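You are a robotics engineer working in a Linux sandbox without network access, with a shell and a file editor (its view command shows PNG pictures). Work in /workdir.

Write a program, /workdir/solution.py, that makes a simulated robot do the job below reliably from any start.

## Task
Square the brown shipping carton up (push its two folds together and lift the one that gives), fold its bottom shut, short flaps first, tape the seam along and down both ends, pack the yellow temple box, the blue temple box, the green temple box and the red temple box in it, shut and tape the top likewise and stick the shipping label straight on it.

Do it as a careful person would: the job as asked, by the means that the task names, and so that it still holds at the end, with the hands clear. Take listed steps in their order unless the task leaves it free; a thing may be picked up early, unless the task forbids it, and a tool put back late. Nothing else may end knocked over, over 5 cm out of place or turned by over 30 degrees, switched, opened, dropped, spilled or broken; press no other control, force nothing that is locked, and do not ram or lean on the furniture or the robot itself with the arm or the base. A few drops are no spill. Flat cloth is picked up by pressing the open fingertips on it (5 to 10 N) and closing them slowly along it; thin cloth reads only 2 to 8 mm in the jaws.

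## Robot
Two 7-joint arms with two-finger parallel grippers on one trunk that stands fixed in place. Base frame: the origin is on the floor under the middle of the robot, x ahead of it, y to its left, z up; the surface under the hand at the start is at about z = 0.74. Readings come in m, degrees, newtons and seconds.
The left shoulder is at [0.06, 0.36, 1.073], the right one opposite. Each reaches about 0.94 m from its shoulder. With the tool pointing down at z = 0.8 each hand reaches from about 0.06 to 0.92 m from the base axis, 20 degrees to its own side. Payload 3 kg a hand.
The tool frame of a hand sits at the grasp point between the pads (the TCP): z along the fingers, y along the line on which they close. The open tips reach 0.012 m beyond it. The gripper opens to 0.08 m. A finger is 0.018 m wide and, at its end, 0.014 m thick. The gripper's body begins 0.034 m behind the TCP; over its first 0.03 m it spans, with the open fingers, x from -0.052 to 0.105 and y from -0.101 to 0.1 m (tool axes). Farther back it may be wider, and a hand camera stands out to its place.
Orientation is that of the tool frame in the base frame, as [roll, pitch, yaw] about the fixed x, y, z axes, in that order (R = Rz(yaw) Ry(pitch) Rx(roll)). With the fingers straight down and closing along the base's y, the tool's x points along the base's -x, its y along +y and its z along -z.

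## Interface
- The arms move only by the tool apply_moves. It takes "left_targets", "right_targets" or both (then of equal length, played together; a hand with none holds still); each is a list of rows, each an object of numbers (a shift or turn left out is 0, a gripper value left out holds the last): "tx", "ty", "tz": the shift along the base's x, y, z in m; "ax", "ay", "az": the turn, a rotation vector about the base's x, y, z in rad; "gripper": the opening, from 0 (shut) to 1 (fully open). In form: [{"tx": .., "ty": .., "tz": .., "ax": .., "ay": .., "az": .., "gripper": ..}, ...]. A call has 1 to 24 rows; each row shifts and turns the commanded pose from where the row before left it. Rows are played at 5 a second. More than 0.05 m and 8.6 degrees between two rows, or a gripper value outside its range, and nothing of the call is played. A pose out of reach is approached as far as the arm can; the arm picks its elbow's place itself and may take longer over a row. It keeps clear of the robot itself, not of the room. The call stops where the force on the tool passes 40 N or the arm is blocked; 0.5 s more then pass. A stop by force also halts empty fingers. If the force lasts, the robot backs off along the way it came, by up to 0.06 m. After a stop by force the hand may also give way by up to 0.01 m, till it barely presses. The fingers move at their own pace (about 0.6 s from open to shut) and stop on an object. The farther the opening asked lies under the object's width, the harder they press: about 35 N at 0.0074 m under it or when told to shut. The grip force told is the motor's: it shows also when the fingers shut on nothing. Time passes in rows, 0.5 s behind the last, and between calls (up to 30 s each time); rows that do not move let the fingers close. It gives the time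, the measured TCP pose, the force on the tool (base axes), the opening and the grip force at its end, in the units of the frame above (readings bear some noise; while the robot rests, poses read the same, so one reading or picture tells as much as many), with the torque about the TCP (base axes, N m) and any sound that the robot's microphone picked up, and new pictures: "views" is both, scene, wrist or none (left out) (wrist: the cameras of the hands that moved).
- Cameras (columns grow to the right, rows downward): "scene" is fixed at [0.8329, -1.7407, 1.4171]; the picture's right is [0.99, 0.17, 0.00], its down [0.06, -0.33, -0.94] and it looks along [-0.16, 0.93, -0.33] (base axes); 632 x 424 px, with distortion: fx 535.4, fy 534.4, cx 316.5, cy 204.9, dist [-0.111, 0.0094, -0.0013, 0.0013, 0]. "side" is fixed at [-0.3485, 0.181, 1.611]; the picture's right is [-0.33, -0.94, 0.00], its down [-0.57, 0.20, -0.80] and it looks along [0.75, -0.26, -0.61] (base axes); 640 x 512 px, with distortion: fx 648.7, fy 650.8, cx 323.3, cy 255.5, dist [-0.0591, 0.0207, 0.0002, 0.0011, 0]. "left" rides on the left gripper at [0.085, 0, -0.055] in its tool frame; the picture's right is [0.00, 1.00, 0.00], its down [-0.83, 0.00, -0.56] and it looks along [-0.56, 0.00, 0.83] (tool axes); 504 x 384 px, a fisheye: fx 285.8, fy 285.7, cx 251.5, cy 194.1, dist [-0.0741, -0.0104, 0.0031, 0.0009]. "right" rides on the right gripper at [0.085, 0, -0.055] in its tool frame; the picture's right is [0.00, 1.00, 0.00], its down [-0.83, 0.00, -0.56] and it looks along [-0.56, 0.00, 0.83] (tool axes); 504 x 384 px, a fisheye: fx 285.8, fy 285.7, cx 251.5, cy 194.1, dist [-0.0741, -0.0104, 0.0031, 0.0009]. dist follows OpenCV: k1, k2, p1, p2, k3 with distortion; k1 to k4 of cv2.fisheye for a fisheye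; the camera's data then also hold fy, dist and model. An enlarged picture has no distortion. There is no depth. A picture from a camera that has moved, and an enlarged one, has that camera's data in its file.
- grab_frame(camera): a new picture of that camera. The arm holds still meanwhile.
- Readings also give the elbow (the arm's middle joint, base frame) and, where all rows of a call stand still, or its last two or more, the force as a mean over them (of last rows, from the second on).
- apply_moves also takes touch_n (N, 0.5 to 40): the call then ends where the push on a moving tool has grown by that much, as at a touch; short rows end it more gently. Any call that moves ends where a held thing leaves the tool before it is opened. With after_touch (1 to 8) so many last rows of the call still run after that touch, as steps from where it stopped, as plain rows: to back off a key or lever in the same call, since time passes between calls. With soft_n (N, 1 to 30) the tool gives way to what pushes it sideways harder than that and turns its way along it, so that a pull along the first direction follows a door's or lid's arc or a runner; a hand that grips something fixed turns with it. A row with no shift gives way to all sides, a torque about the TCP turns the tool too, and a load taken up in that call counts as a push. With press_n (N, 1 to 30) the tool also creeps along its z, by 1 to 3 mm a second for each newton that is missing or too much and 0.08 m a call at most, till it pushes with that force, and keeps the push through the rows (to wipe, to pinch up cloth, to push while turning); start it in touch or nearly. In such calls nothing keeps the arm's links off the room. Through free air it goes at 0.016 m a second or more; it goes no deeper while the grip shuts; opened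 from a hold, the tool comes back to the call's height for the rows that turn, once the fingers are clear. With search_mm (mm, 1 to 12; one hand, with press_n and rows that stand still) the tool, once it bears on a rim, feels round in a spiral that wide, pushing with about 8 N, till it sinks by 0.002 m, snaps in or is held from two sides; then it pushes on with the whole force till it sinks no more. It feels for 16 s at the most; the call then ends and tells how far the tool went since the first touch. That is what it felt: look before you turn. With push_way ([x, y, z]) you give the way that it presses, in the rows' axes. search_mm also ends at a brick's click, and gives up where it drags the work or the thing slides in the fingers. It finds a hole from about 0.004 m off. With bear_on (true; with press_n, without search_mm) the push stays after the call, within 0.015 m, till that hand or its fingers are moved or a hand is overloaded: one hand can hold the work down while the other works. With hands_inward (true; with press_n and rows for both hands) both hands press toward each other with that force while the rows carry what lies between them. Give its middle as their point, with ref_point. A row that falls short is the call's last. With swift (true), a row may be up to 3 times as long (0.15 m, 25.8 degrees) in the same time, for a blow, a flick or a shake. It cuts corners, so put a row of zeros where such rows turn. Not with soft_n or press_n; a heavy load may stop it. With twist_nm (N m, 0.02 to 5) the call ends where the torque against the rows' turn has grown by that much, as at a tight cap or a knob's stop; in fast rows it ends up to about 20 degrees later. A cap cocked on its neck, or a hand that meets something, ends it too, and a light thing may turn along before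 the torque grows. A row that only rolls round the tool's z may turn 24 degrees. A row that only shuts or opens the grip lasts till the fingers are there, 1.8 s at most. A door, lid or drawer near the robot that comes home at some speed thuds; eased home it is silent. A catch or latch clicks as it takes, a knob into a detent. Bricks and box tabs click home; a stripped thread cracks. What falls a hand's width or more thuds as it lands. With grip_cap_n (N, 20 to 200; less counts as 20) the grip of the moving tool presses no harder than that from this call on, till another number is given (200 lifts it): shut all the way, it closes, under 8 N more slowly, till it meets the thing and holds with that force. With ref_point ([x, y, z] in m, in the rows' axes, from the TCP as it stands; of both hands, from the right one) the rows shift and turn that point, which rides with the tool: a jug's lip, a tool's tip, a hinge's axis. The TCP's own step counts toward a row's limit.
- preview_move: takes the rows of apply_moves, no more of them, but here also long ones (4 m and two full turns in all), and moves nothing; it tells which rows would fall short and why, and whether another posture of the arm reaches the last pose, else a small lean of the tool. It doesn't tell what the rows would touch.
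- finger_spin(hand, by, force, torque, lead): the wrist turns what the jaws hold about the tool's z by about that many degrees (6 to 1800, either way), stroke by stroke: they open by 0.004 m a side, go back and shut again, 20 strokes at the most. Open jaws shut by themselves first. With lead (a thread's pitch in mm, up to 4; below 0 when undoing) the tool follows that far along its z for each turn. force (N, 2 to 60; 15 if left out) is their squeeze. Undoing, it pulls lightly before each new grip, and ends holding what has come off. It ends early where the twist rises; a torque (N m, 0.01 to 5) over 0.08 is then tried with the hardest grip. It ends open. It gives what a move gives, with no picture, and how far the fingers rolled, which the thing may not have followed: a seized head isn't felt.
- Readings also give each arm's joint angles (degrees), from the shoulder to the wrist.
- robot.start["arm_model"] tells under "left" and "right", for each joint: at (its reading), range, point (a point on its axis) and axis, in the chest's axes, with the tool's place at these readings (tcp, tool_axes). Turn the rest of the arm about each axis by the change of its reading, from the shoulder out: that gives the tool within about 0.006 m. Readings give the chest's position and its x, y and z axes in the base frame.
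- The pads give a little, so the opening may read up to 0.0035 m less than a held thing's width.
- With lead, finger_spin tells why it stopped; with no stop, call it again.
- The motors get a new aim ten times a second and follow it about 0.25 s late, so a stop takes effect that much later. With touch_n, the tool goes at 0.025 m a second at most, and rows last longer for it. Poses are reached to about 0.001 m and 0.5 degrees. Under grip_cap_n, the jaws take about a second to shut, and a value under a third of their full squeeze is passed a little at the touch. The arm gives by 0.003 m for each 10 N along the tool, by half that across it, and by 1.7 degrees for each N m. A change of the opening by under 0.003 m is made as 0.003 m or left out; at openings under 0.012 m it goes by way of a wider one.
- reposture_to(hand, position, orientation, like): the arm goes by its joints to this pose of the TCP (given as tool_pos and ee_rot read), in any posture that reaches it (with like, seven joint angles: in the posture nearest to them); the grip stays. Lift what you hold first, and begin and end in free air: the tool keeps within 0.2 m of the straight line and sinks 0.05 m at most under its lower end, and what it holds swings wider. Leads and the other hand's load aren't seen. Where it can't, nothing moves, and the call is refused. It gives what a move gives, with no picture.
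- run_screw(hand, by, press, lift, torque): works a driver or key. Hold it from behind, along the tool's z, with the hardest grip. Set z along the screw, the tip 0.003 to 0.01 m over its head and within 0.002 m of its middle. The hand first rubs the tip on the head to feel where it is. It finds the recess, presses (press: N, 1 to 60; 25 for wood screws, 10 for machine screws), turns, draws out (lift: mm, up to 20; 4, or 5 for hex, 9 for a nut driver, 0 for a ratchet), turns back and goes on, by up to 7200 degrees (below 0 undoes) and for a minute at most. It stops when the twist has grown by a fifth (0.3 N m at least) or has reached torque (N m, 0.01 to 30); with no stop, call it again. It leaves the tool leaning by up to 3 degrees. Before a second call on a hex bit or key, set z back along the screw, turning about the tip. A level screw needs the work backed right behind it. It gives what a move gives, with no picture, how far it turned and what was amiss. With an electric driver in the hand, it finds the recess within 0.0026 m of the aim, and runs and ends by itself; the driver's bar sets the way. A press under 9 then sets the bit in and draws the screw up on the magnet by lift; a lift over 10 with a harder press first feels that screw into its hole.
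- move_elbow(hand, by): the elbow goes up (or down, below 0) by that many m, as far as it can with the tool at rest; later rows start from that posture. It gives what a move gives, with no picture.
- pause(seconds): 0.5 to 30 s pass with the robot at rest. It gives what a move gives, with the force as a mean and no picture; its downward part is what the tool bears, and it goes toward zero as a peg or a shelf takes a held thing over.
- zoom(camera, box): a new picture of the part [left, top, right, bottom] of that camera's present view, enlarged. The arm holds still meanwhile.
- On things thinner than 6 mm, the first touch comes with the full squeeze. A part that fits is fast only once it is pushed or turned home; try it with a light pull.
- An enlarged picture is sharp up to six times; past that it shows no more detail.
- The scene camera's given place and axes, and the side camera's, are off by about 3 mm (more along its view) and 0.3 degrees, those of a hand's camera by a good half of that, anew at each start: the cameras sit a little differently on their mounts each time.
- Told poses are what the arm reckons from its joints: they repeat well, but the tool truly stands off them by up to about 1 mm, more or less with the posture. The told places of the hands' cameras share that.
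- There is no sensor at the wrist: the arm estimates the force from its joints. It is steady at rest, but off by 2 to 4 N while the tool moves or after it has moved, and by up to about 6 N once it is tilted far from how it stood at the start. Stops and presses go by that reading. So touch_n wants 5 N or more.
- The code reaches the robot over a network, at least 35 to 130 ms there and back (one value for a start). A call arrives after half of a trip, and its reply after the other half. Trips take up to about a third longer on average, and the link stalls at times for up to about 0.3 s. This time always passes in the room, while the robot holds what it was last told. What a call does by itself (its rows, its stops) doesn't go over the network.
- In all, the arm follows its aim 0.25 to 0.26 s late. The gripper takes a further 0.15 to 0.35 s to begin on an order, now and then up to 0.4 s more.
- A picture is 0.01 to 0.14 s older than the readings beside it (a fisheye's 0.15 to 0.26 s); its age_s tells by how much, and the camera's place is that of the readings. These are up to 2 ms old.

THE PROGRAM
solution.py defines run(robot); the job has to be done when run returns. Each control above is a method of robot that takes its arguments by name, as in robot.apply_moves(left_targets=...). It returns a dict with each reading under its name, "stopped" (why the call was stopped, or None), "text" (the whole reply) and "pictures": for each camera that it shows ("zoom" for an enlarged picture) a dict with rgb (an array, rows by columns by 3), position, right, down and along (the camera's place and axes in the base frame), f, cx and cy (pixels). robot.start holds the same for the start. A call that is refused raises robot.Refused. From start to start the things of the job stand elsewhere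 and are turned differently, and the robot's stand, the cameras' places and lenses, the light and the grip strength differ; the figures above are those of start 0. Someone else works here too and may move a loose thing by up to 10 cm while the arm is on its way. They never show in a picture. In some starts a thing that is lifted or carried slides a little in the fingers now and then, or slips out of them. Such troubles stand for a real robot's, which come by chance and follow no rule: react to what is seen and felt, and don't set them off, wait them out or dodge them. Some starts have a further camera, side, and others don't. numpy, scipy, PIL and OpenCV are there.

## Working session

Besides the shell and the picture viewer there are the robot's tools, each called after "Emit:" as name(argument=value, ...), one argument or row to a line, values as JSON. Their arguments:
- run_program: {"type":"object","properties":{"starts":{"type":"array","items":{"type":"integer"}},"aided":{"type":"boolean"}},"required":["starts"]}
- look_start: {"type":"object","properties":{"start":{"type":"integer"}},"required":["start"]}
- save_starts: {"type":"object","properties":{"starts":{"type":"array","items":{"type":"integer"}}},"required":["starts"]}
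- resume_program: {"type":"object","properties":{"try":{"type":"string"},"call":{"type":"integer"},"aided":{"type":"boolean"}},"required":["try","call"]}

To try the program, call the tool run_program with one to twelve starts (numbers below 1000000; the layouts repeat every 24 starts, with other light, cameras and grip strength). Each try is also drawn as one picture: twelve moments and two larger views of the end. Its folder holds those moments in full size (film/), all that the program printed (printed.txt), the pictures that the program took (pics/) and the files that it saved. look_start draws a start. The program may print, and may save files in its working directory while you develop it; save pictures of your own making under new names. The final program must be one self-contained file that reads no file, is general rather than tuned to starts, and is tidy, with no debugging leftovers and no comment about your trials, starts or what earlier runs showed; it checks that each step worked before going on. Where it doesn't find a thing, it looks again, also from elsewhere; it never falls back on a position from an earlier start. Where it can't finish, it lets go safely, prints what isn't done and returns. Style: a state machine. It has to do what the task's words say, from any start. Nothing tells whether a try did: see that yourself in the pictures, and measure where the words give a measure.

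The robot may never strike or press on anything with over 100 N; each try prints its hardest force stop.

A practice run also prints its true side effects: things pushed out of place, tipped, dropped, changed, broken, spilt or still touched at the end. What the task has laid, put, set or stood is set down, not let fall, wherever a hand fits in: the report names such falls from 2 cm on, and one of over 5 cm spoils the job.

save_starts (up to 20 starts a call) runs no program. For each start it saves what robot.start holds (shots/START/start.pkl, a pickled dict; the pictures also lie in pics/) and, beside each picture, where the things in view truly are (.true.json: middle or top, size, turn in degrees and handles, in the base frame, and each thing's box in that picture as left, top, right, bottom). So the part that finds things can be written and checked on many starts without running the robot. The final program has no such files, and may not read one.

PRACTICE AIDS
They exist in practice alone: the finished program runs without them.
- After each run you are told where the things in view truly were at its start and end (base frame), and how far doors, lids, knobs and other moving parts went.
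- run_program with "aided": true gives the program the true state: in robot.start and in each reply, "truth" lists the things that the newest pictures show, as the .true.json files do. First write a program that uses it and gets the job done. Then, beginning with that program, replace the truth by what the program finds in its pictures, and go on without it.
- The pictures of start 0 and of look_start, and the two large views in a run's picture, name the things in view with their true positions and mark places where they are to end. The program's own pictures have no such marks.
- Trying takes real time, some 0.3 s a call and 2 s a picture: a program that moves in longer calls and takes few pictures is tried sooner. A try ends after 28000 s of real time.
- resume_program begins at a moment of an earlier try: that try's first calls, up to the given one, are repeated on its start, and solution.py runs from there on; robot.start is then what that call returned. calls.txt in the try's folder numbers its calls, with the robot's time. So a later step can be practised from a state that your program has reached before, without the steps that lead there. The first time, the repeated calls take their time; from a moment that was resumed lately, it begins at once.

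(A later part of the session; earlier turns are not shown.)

```bash
cd /workdir; cat src/10_geometry.py src/20_models.py src/40_arms.py
```

```text
"""Erect, tape, pack, seal and label a shipping carton with two arms.

The job is a state machine (class Job). Everything is found with the hand cameras, by fitting
the outlines of simple solid models to the colours in the pictures. Units: m, degrees, N.
"""
import collections
import contextlib
import functools
import itertools
import re

import cv2
import numpy as np
from scipy.spatial.transform import Rotation

TABLE_Z = 0.74
SHOULDER = {"left": np.array([0.06, 0.36, 1.073]), "right": np.array([0.06, -0.36, 1.073])}
OTHER = {"left": "right", "right": "left"}


class Trouble(Exception):
    """A step did not go as it should."""


# ---------------------------------------------------------------- geometry

X, Y, Z = EYE = np.eye(3)


def vec(*values):
    return np.array(values, float)


def unit(v):
    return v / np.linalg.norm(v)


def sin(degrees):
    return np.sin(np.radians(degrees))


def cos(degrees):
    return np.cos(np.radians(degrees))


def bearing(v):
    return np.degrees(np.arctan2(v[1], v[0]))


def wrap(angle, period=360):
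    return (angle + period / 2) % period - period / 2


def rot(axis, degrees):
    k = np.array([[0, -axis[2], axis[1]], [axis[2], 0, -axis[0]], [-axis[1], axis[0], 0]])
    return EYE + sin(degrees) * k + (1 - cos(degrees)) * k @ k


def aim(yaw, pitch=0, roll=0):
    """Tool axes: fingers down, leaning by pitch toward yaw and by roll to the left of it.
    The hand camera is on the side away from yaw."""
    return rot(Z, yaw) @ rot(Y, -pitch) @ rot(X, roll) @ np.diag([-1.0, 1.0, -1.0])


class Pose:
    """A place and an orientation. Called with local coordinates, it gives the parent's."""

    def __init__(self, p=(0, 0, 0), R=EYE):
        self.p, self.R = np.array(p, float), R

    def __call__(self, *point):
        return np.asarray(point if len(point) == 3 else point[0], float) @ self.R.T + self.p

    def __matmul__(self, inner):
        return Pose(self(inner.p), self.R @ inner.R)

    def local(self, points):
        return (np.asarray(points) - self.p) @ self.R

    def inverse(self):
        return Pose(-self.p @ self.R, self.R.T)

    def at(self, x, y, z, R=EYE, point=(0, 0, 0)):
        """The pose with the local axes R whose own `point` lies at the local place x, y, z."""
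        return self @ Pose(vec(x, y, z) - R @ point, R)

    def moved(self, shift):
        return Pose(self.p + shift, self.R)

    @property
    def yaw(self):
        return bearing(self.R[:, 0])


def on_table(x, y, yaw, height=0.0):
    return Pose((x, y, TABLE_Z + height), rot(Z, yaw))


def turn_between(a, b):
    return Rotation.from_matrix(b.R @ a.R.T).as_rotvec()


def between(a, b, share):
    return Pose(a.p + share * (b.p - a.p), Rotation.from_rotvec(share * turn_between(a, b)).as_matrix() @ a.R)


CORNERS = np.array(list(itertools.product((0, 1), repeat=3)))


class Block:
    """A cuboid from low to high in the axes of a pose."""

    def __init__(self, pose, low, high):
        self.pose, self.low, self.high = pose, np.array(low, float), np.array(high, float)

    def corners(self):
        return self.pose(self.low + CORNERS * (self.high - self.low))

    def distance(self, points):
        """Signed distance of the nearest of the points; below 0 is inside."""
        p = self.pose.local(points)
        d = np.maximum(self.low - p, p - self.high)
        return (np.linalg.norm(np.maximum(d, 0), axis=1) + np.minimum(d.max(axis=1), 0)).min()

    def skin(self, spacing=0.012):
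        counts = np.ceil((self.high - self.low) / spacing).astype(int) + 1
        grid = np.array(list(itertools.product(*[np.linspace(0, 1, n) for n in counts])))
        return self.pose(self.low + grid[((grid == 0) | (grid == 1)).any(axis=1)] * (self.high - self.low))


def cylinder(pose, x, y, radius, half):
    return pose([(x + radius * cos(a), y + radius * sin(a), z) for a in range(0, 360, 15) for z in (-half, half)])


# ---------------------------------------------------------------- models

TIP = vec(0, 0, 0.012)             # the end of the fingers, in tool axes
HEEL = vec(0.009, 0, 0.012)        # its edge on the camera's side
TOE = vec(-0.009, 0, 0.012)        # its other edge
FINGER = 0.0135                    # a fingertip's thickness
CAMERA = vec(0.085, 0, -0.055)
STROKE = 0.08


def hand_blocks(pose, opening):
    blocks = [Block(pose, (-0.03, -0.101, -0.107), (0.03, 0.101, -0.035)),
              Block(pose, (-0.052, -0.03, -0.081), (-0.03, 0.03, -0.044)),
              Block(pose, (0.03, -0.015, -0.083), (0.112, 0.015, -0.048)),
              Block(pose, (-0.045, -0.045, -0.26), (0.045, 0.045, -0.107))]
    for side in (pose, pose.at(0, 0, 0, rot(Z, 180))):
        blocks += [Block(side, (-0.009, opening / 2, -0.012), (0.009, opening / 2 + FINGER, 0.012)),
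                   Block(side, (-0.009, opening / 2, -0.035), (0.009, opening / 2 + 0.026, -0.012))]
    return blocks


@functools.cache
def hand_skin(opening):
    return np.vstack([block.skin() for block in hand_blocks(Pose(), opening)])


def slack(hand, pose):
    """How much farther the arm could stretch toward this pose of its tool."""
    flange = pose(0, 0, -0.207) - SHOULDER[hand]
    along = flange @ pose.R[:, 2]
    return 0.70 - np.hypot(along, np.sqrt(max(flange @ flange - along ** 2, 0)) - 0.088)


def wrist_spin(pose):
    """How far the right hand, fingers down, is turned from the middle of its wrist's range."""
    return wrap(bearing(-pose.R[:, 0]) - bearing(pose.p - SHOULDER["right"]) - 45)


def within_reach(hand, pose, margin=0.015):
    """The pose, drawn toward the shoulder as far as the arm needs it."""
    return pose.moved(unit((SHOULDER[hand] - pose.p) * (1, 1, 0)) * max(margin - slack(hand, pose), 0))


def looking_at(target, distance, R):
    """The tool pose with the axes R whose camera has the target amid its free view."""
    return Pose(target - R @ (CAMERA + distance * vec(-sin(20), 0, cos(20))), R)


def clearance(points, obstacles):
    return min(block.distance(points) for block in obstacles)


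# The carton's axes: x along the seam to the right, y away from the robot, z up.
LONG, SHORT = 0.240, 0.170         # inside
WALL, FLAP, BOARD = 0.101, 0.086, 0.0035
INSET = 0.004                      # the short flaps' creases lie this far inside the long ones'
AXIS = 0.075                       # the carton is turned over about an axis this far from its bottom


def tube(pose, shear=90, upper=(0, 0, 0, 0), lower=(0, 0, 0, 0)):
    """The carton's boards around a pose in the middle of its walls. The flaps' angles count
    inward from straight and are listed for the near, right, far and left wall."""
    a, b = X * LONG / 2, vec(cos(shear), sin(shear), 0) * SHORT / 2
    ring = [-a - b, a - b, a + b, -a + b]
    boards = []
    for i in range(4):
        start, side = ring[i], ring[(i + 1) % 4] - ring[i]
        wall = pose.at(*start, rot(Z, bearing(side)))
        length, half = np.linalg.norm(side), WALL / 2 - INSET * (i % 2)
        boards.append(Block(wall, (0, -BOARD, -half), (length, 0, half)))
        for sign, fold in ((1, upper[i]), (-1, lower[i])):
            crease = wall.at(0, -BOARD / 2, sign * half, rot(X, 90 - sign * (90 + fold)))
            boards.append(Block(crease, (0.002, -BOARD / 2, 0), (length - 0.002, BOARD / 2, FLAP)))
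    return boards


def lying_carton(pose, shear):
    """The carton on its long wall, whose middle is the pose, with the bottom flaps to the robot."""
    return tube(pose.at(SHORT / 2 * cos(shear), 0, BOARD + SHORT / 2 * sin(shear), rot(X, 90)), shear)


class Carton:
    """The standing carton: on its top flaps with the bottom up, or upright on its shut bottom."""

    def __init__(self, pose, upright, shear=90, flaps=(0, 0, 0, 0)):
        self.pose, self.upright, self.shear, self.flaps = pose, upright, shear, np.array(flaps, float)
        self.waist = WALL / 2 + (BOARD / 2 if upright else FLAP)
        self.crease = self.waist + WALL / 2
        self.top = self.crease + BOARD / 2

    def folded(self, flap, angle):
        return Carton(self.pose, self.upright, self.shear, np.where(np.arange(4) == flap, angle, self.flaps))

    def boards(self):
        return tube(self.pose.at(0, 0, self.waist), self.shear, self.flaps, [90 * self.upright] * 4)


def flap_grips(pose, shear, lift=0.0, offset=0.0):
    """Both hands at the rims of the short flaps of a carton that stands bottom up."""
    across = vec(cos(shear), sin(shear), 0)
    half = vec(LONG / 2 + BOARD / 2 * sin(shear), -BOARD / 2 * cos(shear), 0) - 0.01 * across
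    middle = Z * (WALL + 2 * FLAP - INSET - 0.005 + lift) - offset * across
    return pose.at(*(middle - half), aim(shear - 180, -19)), pose.at(*(middle + half), aim(shear, 10))


BOX = vec(0.116, 0.042, 0.034)
BOX_POSTURES = (BOX, BOX[[0, 2, 1]])
PACKING_PITCH = -7                 # leaning so, the hand fits the carton and its wrist clears the flaps
PACKING_ORDER = ("yellow", "blue", "green", "red")


def box_block(pose, size=BOX):
    return Block(pose, size * (-0.5, -0.5, 0), size * (0.5, 0.5, 1))


def box_grip(block, end=0, offset=0.007, pitch=PACKING_PITCH):
    return block.pose.at(0, 0, 0, rot(Z, end)).at(offset, 0, block.high[2] - 0.006, aim(0, pitch))


# The tape gun's axes: x along the handle toward the head, z up as it lies; from the handle's middle.
GUN_HEIGHT = 0.029
ROLLER, ROLLER_RADIUS = vec(0.235, -0.0325, 0), 0.012
GUN_MIDDLE = vec(0.094, 0.018, 0)
GUN_HUB = vec(0.1315, 0.0268, 0.0229)     # the middle of the roll's face
GUN_PIVOT = vec(0.16, 0.03, 0)     # it turns about this point when its handle is pushed sideways
GUN_GRIP = Pose((0.045, 0, 0.004), aim(180, -29))    # here the handle's end bears on the hand's body
ROLLER_BITE = 0.0033               # pressed this far, the arm's give bears on the roller with 6 N or more
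END = LONG / 2 + BOARD             # the seam's ends


def gun_shapes(pose):
    return [Block(pose, (-0.06, -0.011, -0.016), (0.065, 0.011, 0.016)).corners(),
            cylinder(pose, 0.130, 0.027, 0.0535, 0.024)]


def gun_red_shapes(pose):
    """The rounded handle and the face of the roll's hub."""
    rounding = [(0.0619 + 0.0077 * cos(t), side * (0.0032 + 0.0077 * cos(t)), 0.0051 + 0.0077 * sin(t))
                for t in (0, 30, 60, 90) for side in (-1, 1)]
    return [pose(rounding + [(-0.06, y, z) for _, y, z in rounding]),
            cylinder(pose.at(*GUN_HUB), 0, 0, 0.0364, 0)]


def gun_blocks(pose):
    return [Block(pose, (-0.06, -0.011, -0.03), (0.08, 0.011, 0.016)),
            Block(pose, (0.075, -0.045, -0.03), (0.25, 0.081, 0.028))]


def swung(gun, angle):
    return gun.at(*GUN_PIVOT, rot(Z, angle), GUN_PIVOT)


def towing(point, pitch):
    """The open right hand with its far fingertip on a point. The flatter it leans, the farther it reaches."""
    R = aim(bearing(point - SHOULDER["right"]) + 218, -pitch) @ rot(Z, 5)
    return Pose().at(*point, R, TOE + Y * (STROKE + FINGER) / 2)


def ease_of_taking(gun):
    """By how much the right arm's reach and its wrist's range allow the grip on the lying gun."""
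    askew = abs(wrap(gun.yaw - bearing(gun.p - SHOULDER["right"]) - 37))
    return min(0.012, slack("right", gun @ GUN_GRIP), 0.0025 * (12 - askew))


LABEL = vec(0.114, 0.076, 0.0)
FEEDER_TOP = 0.075


def feeder_blocks(label):
    """The feeder and the label on it. The label's x runs along it, away from the free end."""
    return [Block(label, (-0.035, -0.06, -FEEDER_TOP), (0.085, 0.06, 0.002)),
            Block(label, -LABEL / 2 - Z * 0.004, LABEL / 2 + Z * 0.002)]


def out_from_under(label, block):
    """The level shift that takes a block out from under the label's free and sticky end."""
    x, y, _ = label.local(block.skin()).T
    depth = x[(x < 0) & (np.abs(y) < LABEL[1] / 2 + 0.008)] + LABEL[0] / 2 + 0.01
    return -label.R[:, 0] * depth.max(initial=0)


def pinching(label, x, z):
    """The right hand with one fingertip over the other, x from a label's free end and z above it."""
    return label.at(x - LABEL[0] / 2, 0, z, rot(Z, -90) @ aim(0, 0, 45) @ rot(Z, 180), TIP)


def corners_of(blocks):
    return [block.corners() for block in blocks]


# ---------------------------------------------------------------- the arms

class Arms:
    """The robot's controls, by poses instead of rows."""

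    def __init__(self, robot):
        self.robot, self.now, self.sounds = robot, dict(robot.start), ""
        self.target = {hand: self.pose(hand) for hand in SHOULDER}
        self.white = {hand: white_of(robot.start["pictures"][hand]) for hand in SHOULDER}

    def call(self, control, **arguments):
        try:
            reply = getattr(self.robot, control)(**arguments)
        except self.robot.Refused as refusal:
            raise Trouble(f"the robot refused {control}: {refusal}") from None
        self.now.update(reply)
        self.sounds += f" {reply.get('heard') or ''}"
        return reply

    def pose(self, hand):
        R = Rotation.from_euler("xyz", self.now[hand + "_ee_rot"], degrees=True).as_matrix()
        return Pose(self.now[hand + "_tool_pos"], R)

    def force(self, hand):
        return np.array(self.now[hand + "_ft_force"])

    def opening(self, hand):
        return self.now[hand + "_width"]

    def joints(self, hand):
        return self.now[hand + "_joint angles"]

    def holds_board(self, hand):
        return 0.0015 < self.opening(hand) < 0.009

    def listen(self):
        """What the microphone picked up since it was last asked."""
        sounds, self.sounds = self.sounds, ""
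        return sounds

    def move(self, step=0.04, turn=7.0, rest=0, jaws=None, left=None, right=None, leeway=0.003, **options):
        """Lead the hands through their poses, both in step, by at most `step` and `turn` a row.
        `jaws` gives openings to take on the way, `leeway` how far a row may be out of reach.
        True if a touch that was asked for ended it."""
        paths = {hand: path if isinstance(path, list) else [path]
                 for hand, path in (("left", left), ("right", right)) if path is not None}
        rows, at = {hand: [] for hand in paths}, dict(self.target)
        for i in range(max(map(len, paths.values()))):
            goals = {hand: path[min(i, len(path) - 1)] for hand, path in paths.items()}
            legs = {hand: np.r_[goal.p - at[hand].p, turn_between(at[hand], goal)] for hand, goal in goals.items()}
            count = int(max(max(np.linalg.norm(leg[:3]) / step, np.degrees(np.linalg.norm(leg[3:])) / turn)
                            for leg in legs.values()) * 0.9999) + 1
            for hand, leg in legs.items():
                row = dict(zip(("tx", "ty", "tz", "ax", "ay", "az"), map(float, leg / count)))
                rows[hand] += [dict(row) for _ in range(count)]
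            at.update(goals)
        for hand in paths:
            rows[hand] += [{"tx": 0.0} for _ in range(rest)]
            if jaws and hand in jaws:
                rows[hand][0]["gripper"] = float(np.clip(jaws[hand] / STROKE, 0, 1))
        total, misses = len(next(iter(rows.values()))), []
        for first in range(0, total, 24):
            reply = self.call("apply_moves", **{f"{h}_targets": rows[h][first:first + 24] for h in rows}, **options)
            misses += [max(float(metres), float(degrees) * 0.001) for metres, degrees in
                       re.findall(r"short by ([\d.]+) m and ([\d.]+) degrees", reply["text"])]
            if reply["stopped"] or max(misses, default=0) > leeway:
                self.settle(*paths)
                if "touch_n" in options and "changed" in (reply["stopped"] or ""):
                    return True
                raise Trouble(reply["stopped"] or "a pose is out of reach")
        self.target = at
        if misses:
            self.settle(*paths)
        return False

    def settle(self, *hands):
        """Go on from where the hands truly are."""
        self.target.update({hand: self.pose(hand) for hand in hands})

    def fly(self, **arguments):
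        """A move that ends in free air."""
        self.move(leeway=0.03, **arguments)
        self.settle(*[hand for hand in SHOULDER if arguments.get(hand) is not None
                      and np.linalg.norm(self.pose(hand).p - self.target[hand].p) > 0.003])

    def grip(self, **openings):
        """Set the jaws, and wait till they are there."""
        self.call("apply_moves", **{f"{hand}_targets": [{"gripper": float(np.clip(opening / STROKE, 0, 1))}]
                                    for hand, opening in openings.items()})

    def reposture(self, hand, pose, like, halvings=2):
        """Go by the joints to a pose; where the robot finds no way, by way of a pose halfway."""
        angles = Rotation.from_matrix(pose.R).as_euler("xyz", degrees=True)
        try:
            reply = self.call("reposture_to", hand=hand, position=pose.p.tolist(), orientation=angles.tolist(),
                              like=[float(angle) for angle in like])
        except Trouble:
            if not halvings:
                raise
            halfway = between(self.pose(hand), pose, 0.5).moved(Z * 0.03)
            self.reposture(hand, halfway, np.add(self.joints(hand), like) / 2, halvings - 1)
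            return self.reposture(hand, pose, like, halvings - 1)
        self.settle(hand)
        if reply["stopped"]:
            raise Trouble(reply["stopped"])
        self.target[hand] = pose

    def shot(self, hand, last_row=FINGER_ROW):
        picture = self.call("grab_frame", camera=hand)["pictures"][hand]
        other = self.pose(OTHER[hand])
        hiding = [Block(b.pose, b.low - 0.008, b.high + 0.008).corners()
                  for b in hand_blocks(other, self.opening(OTHER[hand]))]
        joints = (other(0, 0, -0.2), np.array(self.now[OTHER[hand] + "_elbow"]))
        hiding.append(np.vstack([joint + (CORNERS - 0.5) * 0.17 for joint in joints]))
        return Shot(picture, self.white[hand], hiding, last_row)
```

```bash
cd /workdir; cat src/50_job.py src/90_run.py
```

```text
# ---------------------------------------------------------------- the job

STEPS = ("square the carton", "fold its bottom", "tape its bottom", "pack the boxes", "fold its top", "tape its top",
         "put the tape gun back", "stick the label on straight")
PARKED = {"left": Pose((0.30, 0.26, 1.14), aim(-45)), "right": Pose((0.50, -0.50, 1.12), aim(20))}
PARKED_POSTURE = {"left": (23, -57, 0, 155, 0, 82, -22), "right": (-17, -17, 0, 130, 0, 67, -38)}
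OVERVIEW = {"left": Pose((0.39, 0.03, 1.10), aim(-45)), "right": Pose((0.62, -0.36, 1.19), aim(45, -5))}
NEAR, RIGHT, FAR, LEFT = range(4)
UNBENT = (0.3, 0.3, 0.3, 0.3)                   # how far flaps that were never folded may lean
SHUT = (1, 0, 1, 0)                             # and how far those that are held or taped shut
TAKING_GUN = (10, 66, -35, 65, 75, 48, 95)      # a posture of the right arm


def ramp(x, start, end):
    return float(np.clip((x - start) / (end - start), 0, 1))


def require(condition, complaint):
    if not condition:
        raise Trouble(complaint)


class Job:
    """Each state is a method that does one step, checks it and names the next state."""

    def __init__(self, robot):
        self.arms, self.to_do = Arms(robot), list(STEPS)
        self.table = self.flat = self.carton = self.label = self.gun = None
        self.gun_home = self.gun_place = None
        self.shear, self.boxes, self.held, self.slot, self.roomy = 2, {}, None, 0.0, True
        self.grip, self.since_rip, self.taped, self.strips, self.searches = None, [], False, 0, 0
        self.bite = self.idle = self.depth = 0.0
        self.rim_press, self.gap, self.skew = 0.0025, 0.0, 0.0
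        self.clamped = self.label_held = False

    def done(self, step):
        self.to_do = [other for other in self.to_do if other != step]

    def park(self, *hands):
        """Bring hands that are in free air to rest beside the work, with the elbows up."""
        for hand in hands:
            self.arms.reposture(hand, PARKED[hand], PARKED_POSTURE[hand])

    # ---- looking

    def leaflet(self):
        """The stand of the packing leaflet at the back of the table."""
        foot = self.table.at(self.table.local(SHOULDER["left"])[0] + 0.66, 0.338, 0, rot(X, -16))
        return Block(foot, (0, 0, 0), (0.55, 0.1, 0.37))

    def obstacles(self, but=None):
        """The loose things on the table, the feeder and the leaflet."""
        return ([block for colour, block in self.boxes.items() if colour != but]
                + feeder_blocks(self.label) + gun_blocks(self.gun) + [self.leaflet()])

    def survey(self):
        """Find the flat carton, the table's edge, the tape gun, the label and the boxes."""
        arms, boxes = self.arms, {}
        flat = table = gun = label = None
        for dx, dy in ((0, 0), (0.06, -0.06), (-0.06, -0.04), (0.0, 0.08)):
            arms.fly(right=OVERVIEW["right"].moved((dx, dy, 0)), left=OVERVIEW["left"].moved((dx, dy / 2, 0)), rest=1)
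            right, left = arms.shot("right"), arms.shot("left")
            flat = flat or find_flat_carton(right, right.pose.p)
            if flat is None:
                continue
            table = table or find_table(right, flat)
            gun = gun or find_gun(right, flat(0.42, 0, 0), 0.35)
            for shot in (left, right):
                label = label or find_label(shot, flat(-0.25, 0.2, 0), 0.3, FEEDER_TOP, flat.yaw + 90)
                for colour in PACKING_ORDER:
                    boxes[colour] = boxes.get(colour) or find_box(shot, colour, flat.at(-0.2, 0, 0), 0.38, postures=[BOX])
            if table and gun and label and all(boxes.values()):
                self.flat, self.table, self.label, self.boxes = flat, table, label, boxes
                self.gun = self.gun_home = gun
                return "open_tube"
        raise Trouble("not all the things of the job can be seen")

    def review_boxes(self):
        """Someone may have moved a box meanwhile; the left hand looks at them again."""
        self.arms.fly(left=OVERVIEW["left"], rest=1)
        shot = self.arms.shot("left")
        self.boxes = {colour: find_box(shot, colour, block.pose, 0.18, postures=[BOX]) or block
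                      for colour, block in self.boxes.items()}

    def take_viewpoints(self, middle):
        """Both hands look at a point: the right one from the front, the left one from the left."""
        yaw = self.table.yaw
        self.arms.fly(right=looking_at(middle, 0.42, aim(yaw + 80, 5)),
                      left=looking_at(middle, 0.46, aim(yaw, 25)), rest=1)
        return [self.arms.shot(hand) for hand in SHOULDER]

    def see_lying(self, shots, spread=0.012):
        sights = carton_sights(shots, self.flat(0.08, 0, 0.03), 0.29)
        found, score = fit(sights, lambda q: corners_of(lying_carton(on_table(*q[:3]), abs(q[3]))),
                           (*self.flat.p[:2], self.flat.yaw, self.shear), (spread, spread, 3, 2 + self.shear / 3))
        require(score > 0.5, "the lying carton is not where it was")
        self.flat, self.shear = on_table(*found[:3]), abs(found[3]) if abs(found[3]) > 4.5 else 2

    def see_carton(self, shots=None, spread=0.012, shear=1.0, flaps=(3, 3, 3, 3), doubt=False):
        """Measure the standing carton, starting from what is expected of it. In doubt, its long
        flaps may stand quite otherwise."""
        old = self.carton
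        shots = shots or self.take_viewpoints(old.pose(0, 0, old.crease - 0.02))

        def carton(q):
            return Carton(on_table(*q[:3]), old.upright, q[3], q[4:])

        sights = carton_sights(shots, old.pose(0, 0, old.waist + 0.02), 0.25 + spread)
        for flap in (NEAR, FAR) * doubt:
            old.flaps[flap] = max((0, 10, 20, 30, 40, 50, 90), key=lambda angle: cover(
                sights, corners_of(old.folded(flap, angle).boards())) - 4 * abs(angle - old.flaps[flap]))
        for widen in (1, 3):
            found, score = fit(sights, lambda q: corners_of(carton(q).boards()),
                               (*old.pose.p[:2], old.pose.yaw, old.shear, *old.flaps),
                               (spread * widen, spread * widen, 3 * widen, shear, *flaps),
                               pull=vec(0, 0, 0, 40, 40, 40, 40, 40))
            if score > 0.5:
                self.carton = carton(found)
                return self.carton
        raise Trouble("the standing carton is not where it was")

    # ---- erecting the carton

    def squeeze_poses(self, y, shear, give=0.0):
        """Both hands at the folds of the lying carton while it is opened to a shear. Late in the
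        stroke the left fold is lifted too, so that the rising wall clears the left hand."""
        late = ramp(shear, 35, 70)
        tilt = 9.5 * late
        left = self.flat.at(LONG * (0.5 - cos(tilt)) - 0.001, y, LONG * sin(tilt) + 0.005,
                            aim(0, 28 * late), TOE - Z * 0.004)
        right = self.flat.at(LONG / 2 + SHORT * cos(shear - tilt) + BOARD * sin(shear) + give, y,
                             BOARD + SHORT * sin(shear - tilt),
                             aim(0, 16 - 14 * late, 6 - 6 * late), HEEL - Z * 0.0055)
        return left, right

    def open_tube(self):
        """Push the two folds together and lift the one that gives."""
        arms, skin, others = self.arms, hand_skin(0), self.obstacles()

        def room(y):
            poses = [pose.moved(self.flat.R[:, 0] * shift) for shear in (2, 50, 84)
                     for pose, shift in zip(self.squeeze_poses(y, shear), (-0.005, 0.008))]
            return min(min(clearance(pose(skin), others) for pose in poses), 0.012) - 0.05 * abs(y + 0.01)

        for _ in range(3):
            planned, y = self.flat, max(np.arange(-0.035, 0.036, 0.005), key=room)
            left, right = self.squeeze_poses(y, self.shear)
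            along = self.flat.R[:, 0]
            arms.fly(left=left.moved(Z * 0.13), right=right.moved(Z * 0.13), jaws={"left": 0, "right": 0}, rest=1)
            self.see_lying([arms.shot(hand) for hand in SHOULDER])
            if np.linalg.norm(self.flat.p - planned.p) < 0.01:
                break
        left, right = self.squeeze_poses(y, self.shear)
        low = 0.012 + 0.03 * sin(self.shear)      # coming from over the carton, the left fingers clear their place
        arms.move(left=[left.moved(Z * z + along * x) for x, z in ((0.023, 0.05), (0.023, low), (-0.007, low))],
                  right=[right.moved(Z * z + along * 0.007) for z in (0.05, 0.012)], step=0.015)
        arms.move(left=[left.moved(-along * 0.005), left], right=right.moved(along * 0.007), step=0.002)
        free = arms.force("right") - arms.force("left")
        for give in np.arange(-0.003, -0.02, -0.002):
            arms.move(right=right.moved(along * give), step=0.002)
            if (arms.force("right") - arms.force("left") - free) @ along > 18:
                break
        stroke = [self.squeeze_poses(y, s, give + 0.005 * ramp(s, 20, 50))
                  for s in (5, 10, 20, 35, 45, 55, 65, 75, 84, 70, 55, 45)]
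        left, right = map(list, zip(*stroke))
        left.append(left[-1].moved(Z * 0.01 - along * 0.008))
        right += [self.squeeze_poses(y, s, give + more)[1] for s, more in ((35, 0.016), (28, 0.032))]
        arms.move(left=left[:9], right=right[:9], step=0.009, turn=3)
        arms.move(left=left[9:], right=right[9:], step=0.012, turn=4)
        arms.fly(left=left[-1].moved(Z * 0.16 - along * 0.01), right=right[-1].moved(Z * 0.14 + along * 0.02))
        self.shear = 32
        self.see_lying(self.take_viewpoints(self.flat(0.075, 0, 0.04)))
        require(self.shear > 17, "the carton did not stay open")
        return "stand_up"

    def stand_up(self):
        """Pinch the upper bottom flap and swing the carton onto its top flaps."""
        arms, flat = self.arms, self.flat
        x, height = SHORT / 2 * cos(self.shear) + 0.015, 1.5 * BOARD + SHORT * sin(self.shear)
        half = WALL / 2 + FLAP
        length = 2 * half - 0.011
        middle_y = np.clip(flat.local(self.table(self.table.local(flat(x, 0, 0))[0], 0.15, 0))[1], -0.09, 0.06)

        def holding(y, z, pitch):
            return flat.at(x, y, z, aim(0, 0, 90 - pitch))

        pitch = next(p for p in range(28, 50, 2) if height + 0.035 * sin(p) - 0.101 * cos(p) > 0.008 or p == 48)
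        pinch = holding(half - length, height, pitch)
        back = -flat.R[:, 1]
        arms.fly(right=flat.at(x, -0.2, 0.26, aim(0, 0, 20)), jaws={"right": 0.036})
        arms.reposture("right", pinch.moved(back * 0.06 + Z * 0.07), (-50, 25, 35, 134, 95, 36, -60))
        arms.move(right=[pinch.moved(back * 0.045 + Z * 0.012), pinch], step=0.015)
        shear = self.shear + 9      # lifted, the tube opens further
        foot, height = middle_y - SHORT / 2 * sin(shear), 1.5 * BOARD + SHORT * sin(shear)
        places = [Carton(flat.at(x - 0.015 - shift, middle_y, 0), False, shear + 8) for shift in np.arange(0, 0.1, 0.02)]
        places[1:] = [place for place in places[1:]
                      if min(clearance(board.skin(), self.obstacles()) for board in place.boards()) > 0.025]
        carton = next((place for place in places if slack("left", flap_grips(place.pose, place.shear)[0]) > 0.015), places[-1])
        swing = [holding(half + (foot - half) * ramp(t, pitch, 90) - length * cos(t) + height * sin(t),
                         length * sin(t) + height * cos(t) + 0.028 * ramp(t, pitch, 70), max(pitch, t))
                 .moved((carton.pose.p - places[0].pose.p) * ramp(t, 55, 90))
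                 for t in (4, 14, 24, pitch - 4, 52, 62, 75, 90)]
        arms.grip(right=0.015)      # shut at once, the slanting jaws would crease the flap
        for pose in swing[:4]:
            with contextlib.suppress(Trouble):      # the robot halts where the flap comes loose between the jaws
                arms.move(right=pose, step=0.012)
        arms.grip(right=0)
        require(arms.holds_board("right"), "the flap is not in the jaws")
        arms.move(right=swing[4:], step=0.025, turn=5)
        arms.move(right=swing[-1].moved(-Z * 0.032), step=0.002, touch_n=6)
        arms.grip(right=0.036)
        arms.fly(right=swing[-1].moved(Z * 0.05))
        self.carton = carton
        self.see_carton(shear=6)
        return "square"

    def work_poses(self):
        """Places for folding and taping, the best for both hands' reach first."""
        start = self.table.local(SHOULDER["left"])[0] + 0.81
        return [self.table.at(start + shift, 0.133, 0, rot(Z, -15)) for shift in np.arange(0, 0.12, 0.01)]

    def work_pose(self):
        outline = Block(Pose(), (-LONG / 2, -SHORT / 2, 0), (LONG / 2, SHORT / 2, 0.03)).skin()
        poses = self.work_poses()
        return next((pose for pose in poses if clearance(pose(outline), self.obstacles()) > 0.018), poses[-1])

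    def misplaced(self):
        off = self.work_pose().inverse() @ self.carton.pose
        return np.linalg.norm(off.p) > 0.02 or abs(off.yaw) > 7

    def square(self):
        """Take both short flaps and bend the carton past square, so that it springs back to it."""
        self.review_boxes()
        arms, carton, goal = self.arms, self.carton, self.work_pose()
        offset = next(e for e in np.arange(0, 0.06, 0.01)
                      if slack("left", flap_grips(carton.pose, carton.shear, 0.045, e)[0]) > 0.012 or e > 0.045)
        aloft = self.work_poses()[0].at(-offset, 0.01, 0)

        def holding_between(a, b, share, shear):
            pose = on_table(*(a.p + share * (b.p - a.p))[:2], a.yaw + share * wrap(b.yaw - a.yaw))
            return flap_grips(pose, shear, 0.045, offset)

        left, right = flap_grips(carton.pose, carton.shear, 0, offset)
        over, high = left.moved(Z * 0.05 - left.R[:, 2] * 0.03), right.moved(Z * 0.12 + self.table.R[:, 0] * 0.03)
        arms.reposture("right", high, (-60, 45, 77, 98, -49, 66, 15))      # the elbow makes way for the left wrist
        arms.fly(left=[Pose(over.p + Z * 0.05 - self.table.R[:, 0] * 0.15, aim(self.table.yaw - 80)), over],
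                 right=[high, right.moved(Z * 0.06)], jaws={"left": 0.034, "right": 0.034})
        arms.move(left=[left.moved(Z * 0.03), left], right=[right.moved(Z * 0.03), right], step=0.015)
        arms.grip(left=0, right=0)
        require(all(map(arms.holds_board, SHOULDER)), "a short flap is not in the jaws")
        path = [holding_between(carton.pose, aloft, ramp(s, carton.shear, 90), s)
                for s in np.linspace(carton.shear, 137, 12)]
        path += [holding_between(aloft, goal, ramp(s, 115, 88), s) for s in (125, 110, 98, 88)]
        path += [flap_grips(goal, 88, z, offset) for z in (0.008, 0)]
        left, right = map(list, zip(*path))
        arms.move(left=left, right=right, step=0.015, turn=5)
        arms.grip(left=0.034, right=0.034)
        arms.fly(left=left[-1].moved(Z * 0.06), right=right[-1].moved(Z * 0.06))
        arms.fly(left=Pose(left[-1].p + Z * 0.12 - self.table.R[:, 0] * 0.12, aim(self.table.yaw - 60)),
                 right=right[-1].moved(Z * 0.18))
        self.carton = Carton(goal, False, 88)
        require(self.see_carton(shear=4).shear > 80, "the carton is not square")
        self.done("square the carton")
        return "fold_short_flaps"

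    # ---- folding

    def fold_short_flaps(self):
        """Lead each short flap in by its rim, so far that it stays nearly shut."""
        arms = self.arms
        self.park("left", "right")
        if self.misplaced():
            return "bring_back"
        for side, flap in ((1, RIGHT), (-1, LEFT)):
            carton = self.carton
            if carton.flaps[flap] > 62:
                continue

            def pressing(angle):
                reach, out = (FLAP - 0.002, 0.008) if angle <= 90 else (0.059, -FINGER)
                return carton.pose.at(side * (LONG / 2 + 0.0015 - reach * sin(angle) + out), y,
                                      carton.crease - INSET + reach * cos(angle) + 0.002 * sin(angle), aim(90, -12), TIP)

            first = carton.flaps[flap]
            y = 0.017 + FLAP / 2 * (sin(carton.flaps[NEAR]) - sin(carton.flaps[FAR]))      # between the long flaps
            arms.fly(left=PARKED["left"], right=pressing(first).moved(Z * (0.12 - FLAP * cos(first))),
                     jaws={"right": 0}, rest=1)
            arms.move(right=[pressing(first).moved(Z * 0.008), pressing(first)], step=0.006)
            arms.move(right=[pressing(a) for a in (8, 16, 24, 35, 45) if a > first] or pressing(first), step=0.009)
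            require(not arms.move(right=[pressing(a) for a in (55, 65, 78, 90) if a > first], step=0.005, touch_n=13),
                    "the hand does not pass between the long flaps")
            arms.move(right=[pressing(a) for a in (100, 110, 120, 130, 134 if carton.upright else 138)], step=0.005, touch_n=12)
            arms.move(right=arms.target["right"].moved(Z * 0.07), step=0.015)
            arms.fly(right=pressing(90).moved(Z * 0.14))
            carton.flaps[flap] = 72
            self.see_carton(flaps=[10 if i == flap else 3 for i in range(4)])
            require(self.carton.flaps[flap] > 62, "a short flap did not stay down")
        return "fold_long_flaps"

    def fold_long_flaps(self):
        """Hold the short flaps down, fold the long ones over them and keep the seam shut."""
        arms, carton = self.arms, self.carton
        at, crease, hinge = carton.pose.at, carton.crease, SHORT / 2 + BOARD / 2

        def pushing_far(angle):
            return at(-0.102, hinge - 0.058 * sin(angle) + 0.002 * cos(angle) + FINGER,
                      crease + 0.058 * cos(angle) + 0.002 * sin(angle), aim(0, 55), HEEL)

        def pressing_near(angle):
            reach = FLAP - self.rim_press
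            return at(0.04, reach * sin(angle) - hinge - 0.004, crease + reach * cos(angle) + 0.002 * sin(angle), aim(90), TIP)

        lean, hold = min(carton.flaps[FAR], 0) - 12, at(0, -0.04, crease - 0.005, aim(90, 8), TIP)
        arms.fly(right=hold.moved(Z * 0.125), left=at(-0.26, 0.06, crease + 0.15, aim(0, 45)),
                 jaws={"right": STROKE, "left": 0}, rest=1)
        arms.move(right=hold.moved(Z * 0.04), step=0.02)
        arms.move(right=hold, step=0.008)
        arms.move(left=[pushing_far(lean).moved(carton.pose.R @ vec(-0.068, 0, 0.022)), pushing_far(lean)], step=0.025)
        arms.move(left=[pushing_far(a) for a in (0, 10, 20, 30, 45, 60, 75, 90)]
                  + [at(-0.102, 0.0425, crease - 0.0025, aim(0, 55), HEEL)], step=0.008)
        require(arms.force("left")[2] < 20, "the far flap does not go down")
        arms.fly(right=hold.moved(Z * 0.125), step=0.03)
        arms.move(right=[pressing_near(0).moved(Z * 0.035), pressing_near(0).moved(Z * 0.008)],
                  jaws={"right": 0}, step=0.015, rest=2)
        arms.move(right=[pressing_near(a) for a in (0, 8, 16, 24, 35, 45, 55, 65, 78, 90)]
                  + [at(0.04, 0, crease - 0.001, aim(90), TIP)], step=0.007)
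        arms.move(left=[at(-0.102, 0.04, crease + 0.028, aim(0, 55), HEEL), self.holding_seam(0.03)],
                  jaws={"left": 0.048}, step=0.015, rest=2)
        arms.move(left=self.holding_seam(-0.008), step=0.007)
        arms.move(right=at(0.04, 0, crease + 0.06, aim(90)))
        carton.flaps[:], self.taped, self.strips = 90, False, 0
        if not self.looks_shut():
            self.rim_press = min(self.rim_press + 0.001, 0.005)
            raise Trouble("a long flap is not down")
        self.done("fold its top" if carton.upright else "fold its bottom")
        return "find_gun_home"

    def looks_shut(self):
        """Measure the carton with the right hand alone, while the left one holds its seam."""
        pose = self.carton.pose
        self.arms.fly(right=looking_at(pose(0.04, 0, self.carton.crease), 0.3, aim(pose.yaw + 90, 20)), rest=1)
        with contextlib.suppress(Trouble):
            return min(self.see_carton([self.arms.shot("right")], spread=0.006, flaps=SHUT, doubt=True).flaps) > 78
        return False

    def holding_seam(self, height):
        """The left hand's open fingers on both long flaps, at their left end."""
        return self.carton.pose.at(-0.1, 0, self.carton.crease + height, aim(0, 50), HEEL)

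    def holds_seam(self):
        return np.linalg.norm(self.arms.pose("left").p - self.holding_seam(0).p) < 0.02

    # ---- mishaps

    def withdraw(self):
        """Set down the carton if it hangs by a flap, let go of it and bring both hands to rest."""
        arms = self.arms
        arms.settle(*SHOULDER)
        holding = [hand for hand in SHOULDER if arms.holds_board(hand)]
        if holding:
            arms.move(**{hand: arms.target[hand].moved(-Z * 0.05) for hand in holding}, step=0.005, touch_n=6)
            arms.grip(**dict.fromkeys(holding, 0.034))
        arms.fly(**{hand: [within_reach(hand, pose.moved(Z * 0.01 - pose.R[:, 2] * 0.015), 0),
                           within_reach(hand, pose.moved(Z * max(TABLE_Z + 0.34 - pose.p[2], 0.01) - pose.R[:, 2] * 0.03))]
                    for hand, pose in arms.target.items()}, step=0.02)
        self.park("left", "right")

    def recover_erecting(self):
        """See whether the carton lies flat, lies open or stands, and go on from there."""
        self.withdraw()
        last = self.carton or Carton(self.flat.at(SHORT / 2 * cos(self.shear), 0, 0), False, max(self.shear, 30))
        shots = self.take_viewpoints(last.pose(0, 0, 0.08))
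        sights = carton_sights(shots, last.pose(0, 0, 0.08), 0.34)
        lying, lying_score = fit(sights, lambda q: corners_of(lying_carton(on_table(*q[:3]), abs(q[3]))),
                                 (*last.pose(-0.07, 0, 0)[:2], last.pose.yaw, min(self.shear, 30)), (0.05, 0.05, 12, 15), rounds=34)
        standing, score = fit(sights, lambda q: corners_of(Carton(on_table(*q[:3]), False, q[3]).boards()),
                              (*last.pose.p[:2], last.pose.yaw, last.shear), (0.05, 0.05, 12, 20), rounds=34)
        require(max(lying_score, score) > 0.3, "the carton can't be made out")
        if score > lying_score:
            self.carton = Carton(on_table(*standing[:3]), False, standing[3])
            self.see_carton(shear=4, flaps=(8, 8, 8, 8))
            return "square"
        self.carton, self.flat, self.shear = None, on_table(*lying[:3]), abs(lying[3])
        self.see_lying(shots)
        return "stand_up" if self.shear > 17 else "open_tube"

    def recover_folding(self):
        """Measure the carton and its flaps anew."""
        self.withdraw()
        shots = self.take_viewpoints(self.carton.pose(0, 0, self.carton.crease))
        for spread in (0.03, 0.012):
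            self.see_carton(shots, spread, flaps=(10, 15, 10, 15), doubt=True)
        return "fold_short_flaps"

    def recover_carrying(self):
        """Set the carton down if it is still between the hands, and see which way up it stands."""
        arms = self.arms
        arms.settle(*SHOULDER)
        left, right = arms.target["left"], arms.target["right"]
        if self.clamped:
            self.unclamp(max(min(left.p[2], right.p[2]) - TABLE_Z - AXIS, 0))
        self.withdraw()
        middle, packed = on_table(*(left.p + right.p)[:2] / 2, bearing(right.p - left.p)), not self.boxes
        for upright, state in ((True, "bring_back" if packed else "check_packing"), (False, "turn_over")):
            for pose in (self.carton.pose, middle):
                self.carton = Carton(pose, upright, 90, [0 if upright else 90] * 4)
                with contextlib.suppress(Trouble):
                    self.see_carton(spread=0.03, flaps=UNBENT)
                    self.park("left", "right")
                    return state
        raise Trouble("the carton has fallen over")

    def recover_labelling(self):
        """Go on from where the label is: on its feeder, in the jaws or on the carton."""
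        self.withdraw()
        if self.label_on_feeder():
            return "take_label"
        self.label_held = not self.label_held      # it is not where it was thought to be
        return "lay_label" if self.label_held else "press_label"

    def give_up(self):
        """Set down what the right hand holds and bring both hands clear."""
        with contextlib.suppress(Trouble):
            state = "recover_taping" if self.holds_gun() else "recover_packing"
            while self.holds_gun() or self.held:
                state = getattr(self, state)()
        with contextlib.suppress(Trouble):
            self.withdraw()


# ---------------------------------------------------------------- the state machine

RECOVERY = {state: recovery for recovery, states in {
    "recover_erecting": ("open_tube", "stand_up", "square"),
    "recover_folding": ("fold_short_flaps", "fold_long_flaps"),
    "recover_taping": ("find_gun_home", "shift_gun", "take_gun", "bring_gun", "tape_right_end", "tape_seam",
                       "tape_left_end", "return_gun", "lay_gun_down", "check_tape", "look_again_for_gun"),
    "recover_carrying": ("turn_over", "bring_back"),
    "recover_packing": ("check_packing", "pick_box", "shift_box", "place_box"),
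    "recover_labelling": ("tidy_gun", "take_label", "lay_label", "press_label"),
}.items() for state in (recovery, *states)}
MOST_MISHAPS, MOST_VISITS = 8, 24      # for each kind of recovery, and for each state


def run(robot):
    job, state, visits = Job(robot), "survey", collections.Counter()
    while state:
        visits[state] += 1
        if visits[state] > (MOST_MISHAPS if RECOVERY.get(state) == state else MOST_VISITS):
            state = "give_up"
        try:
            state = getattr(job, state)()
        except Trouble as trouble:
            print(f"{state}: {trouble}")
            state = RECOVERY.get(state, "give_up")
    print("Not done: " + "; ".join(job.to_do) if job.to_do else "The carton is packed, taped and labelled.")
```

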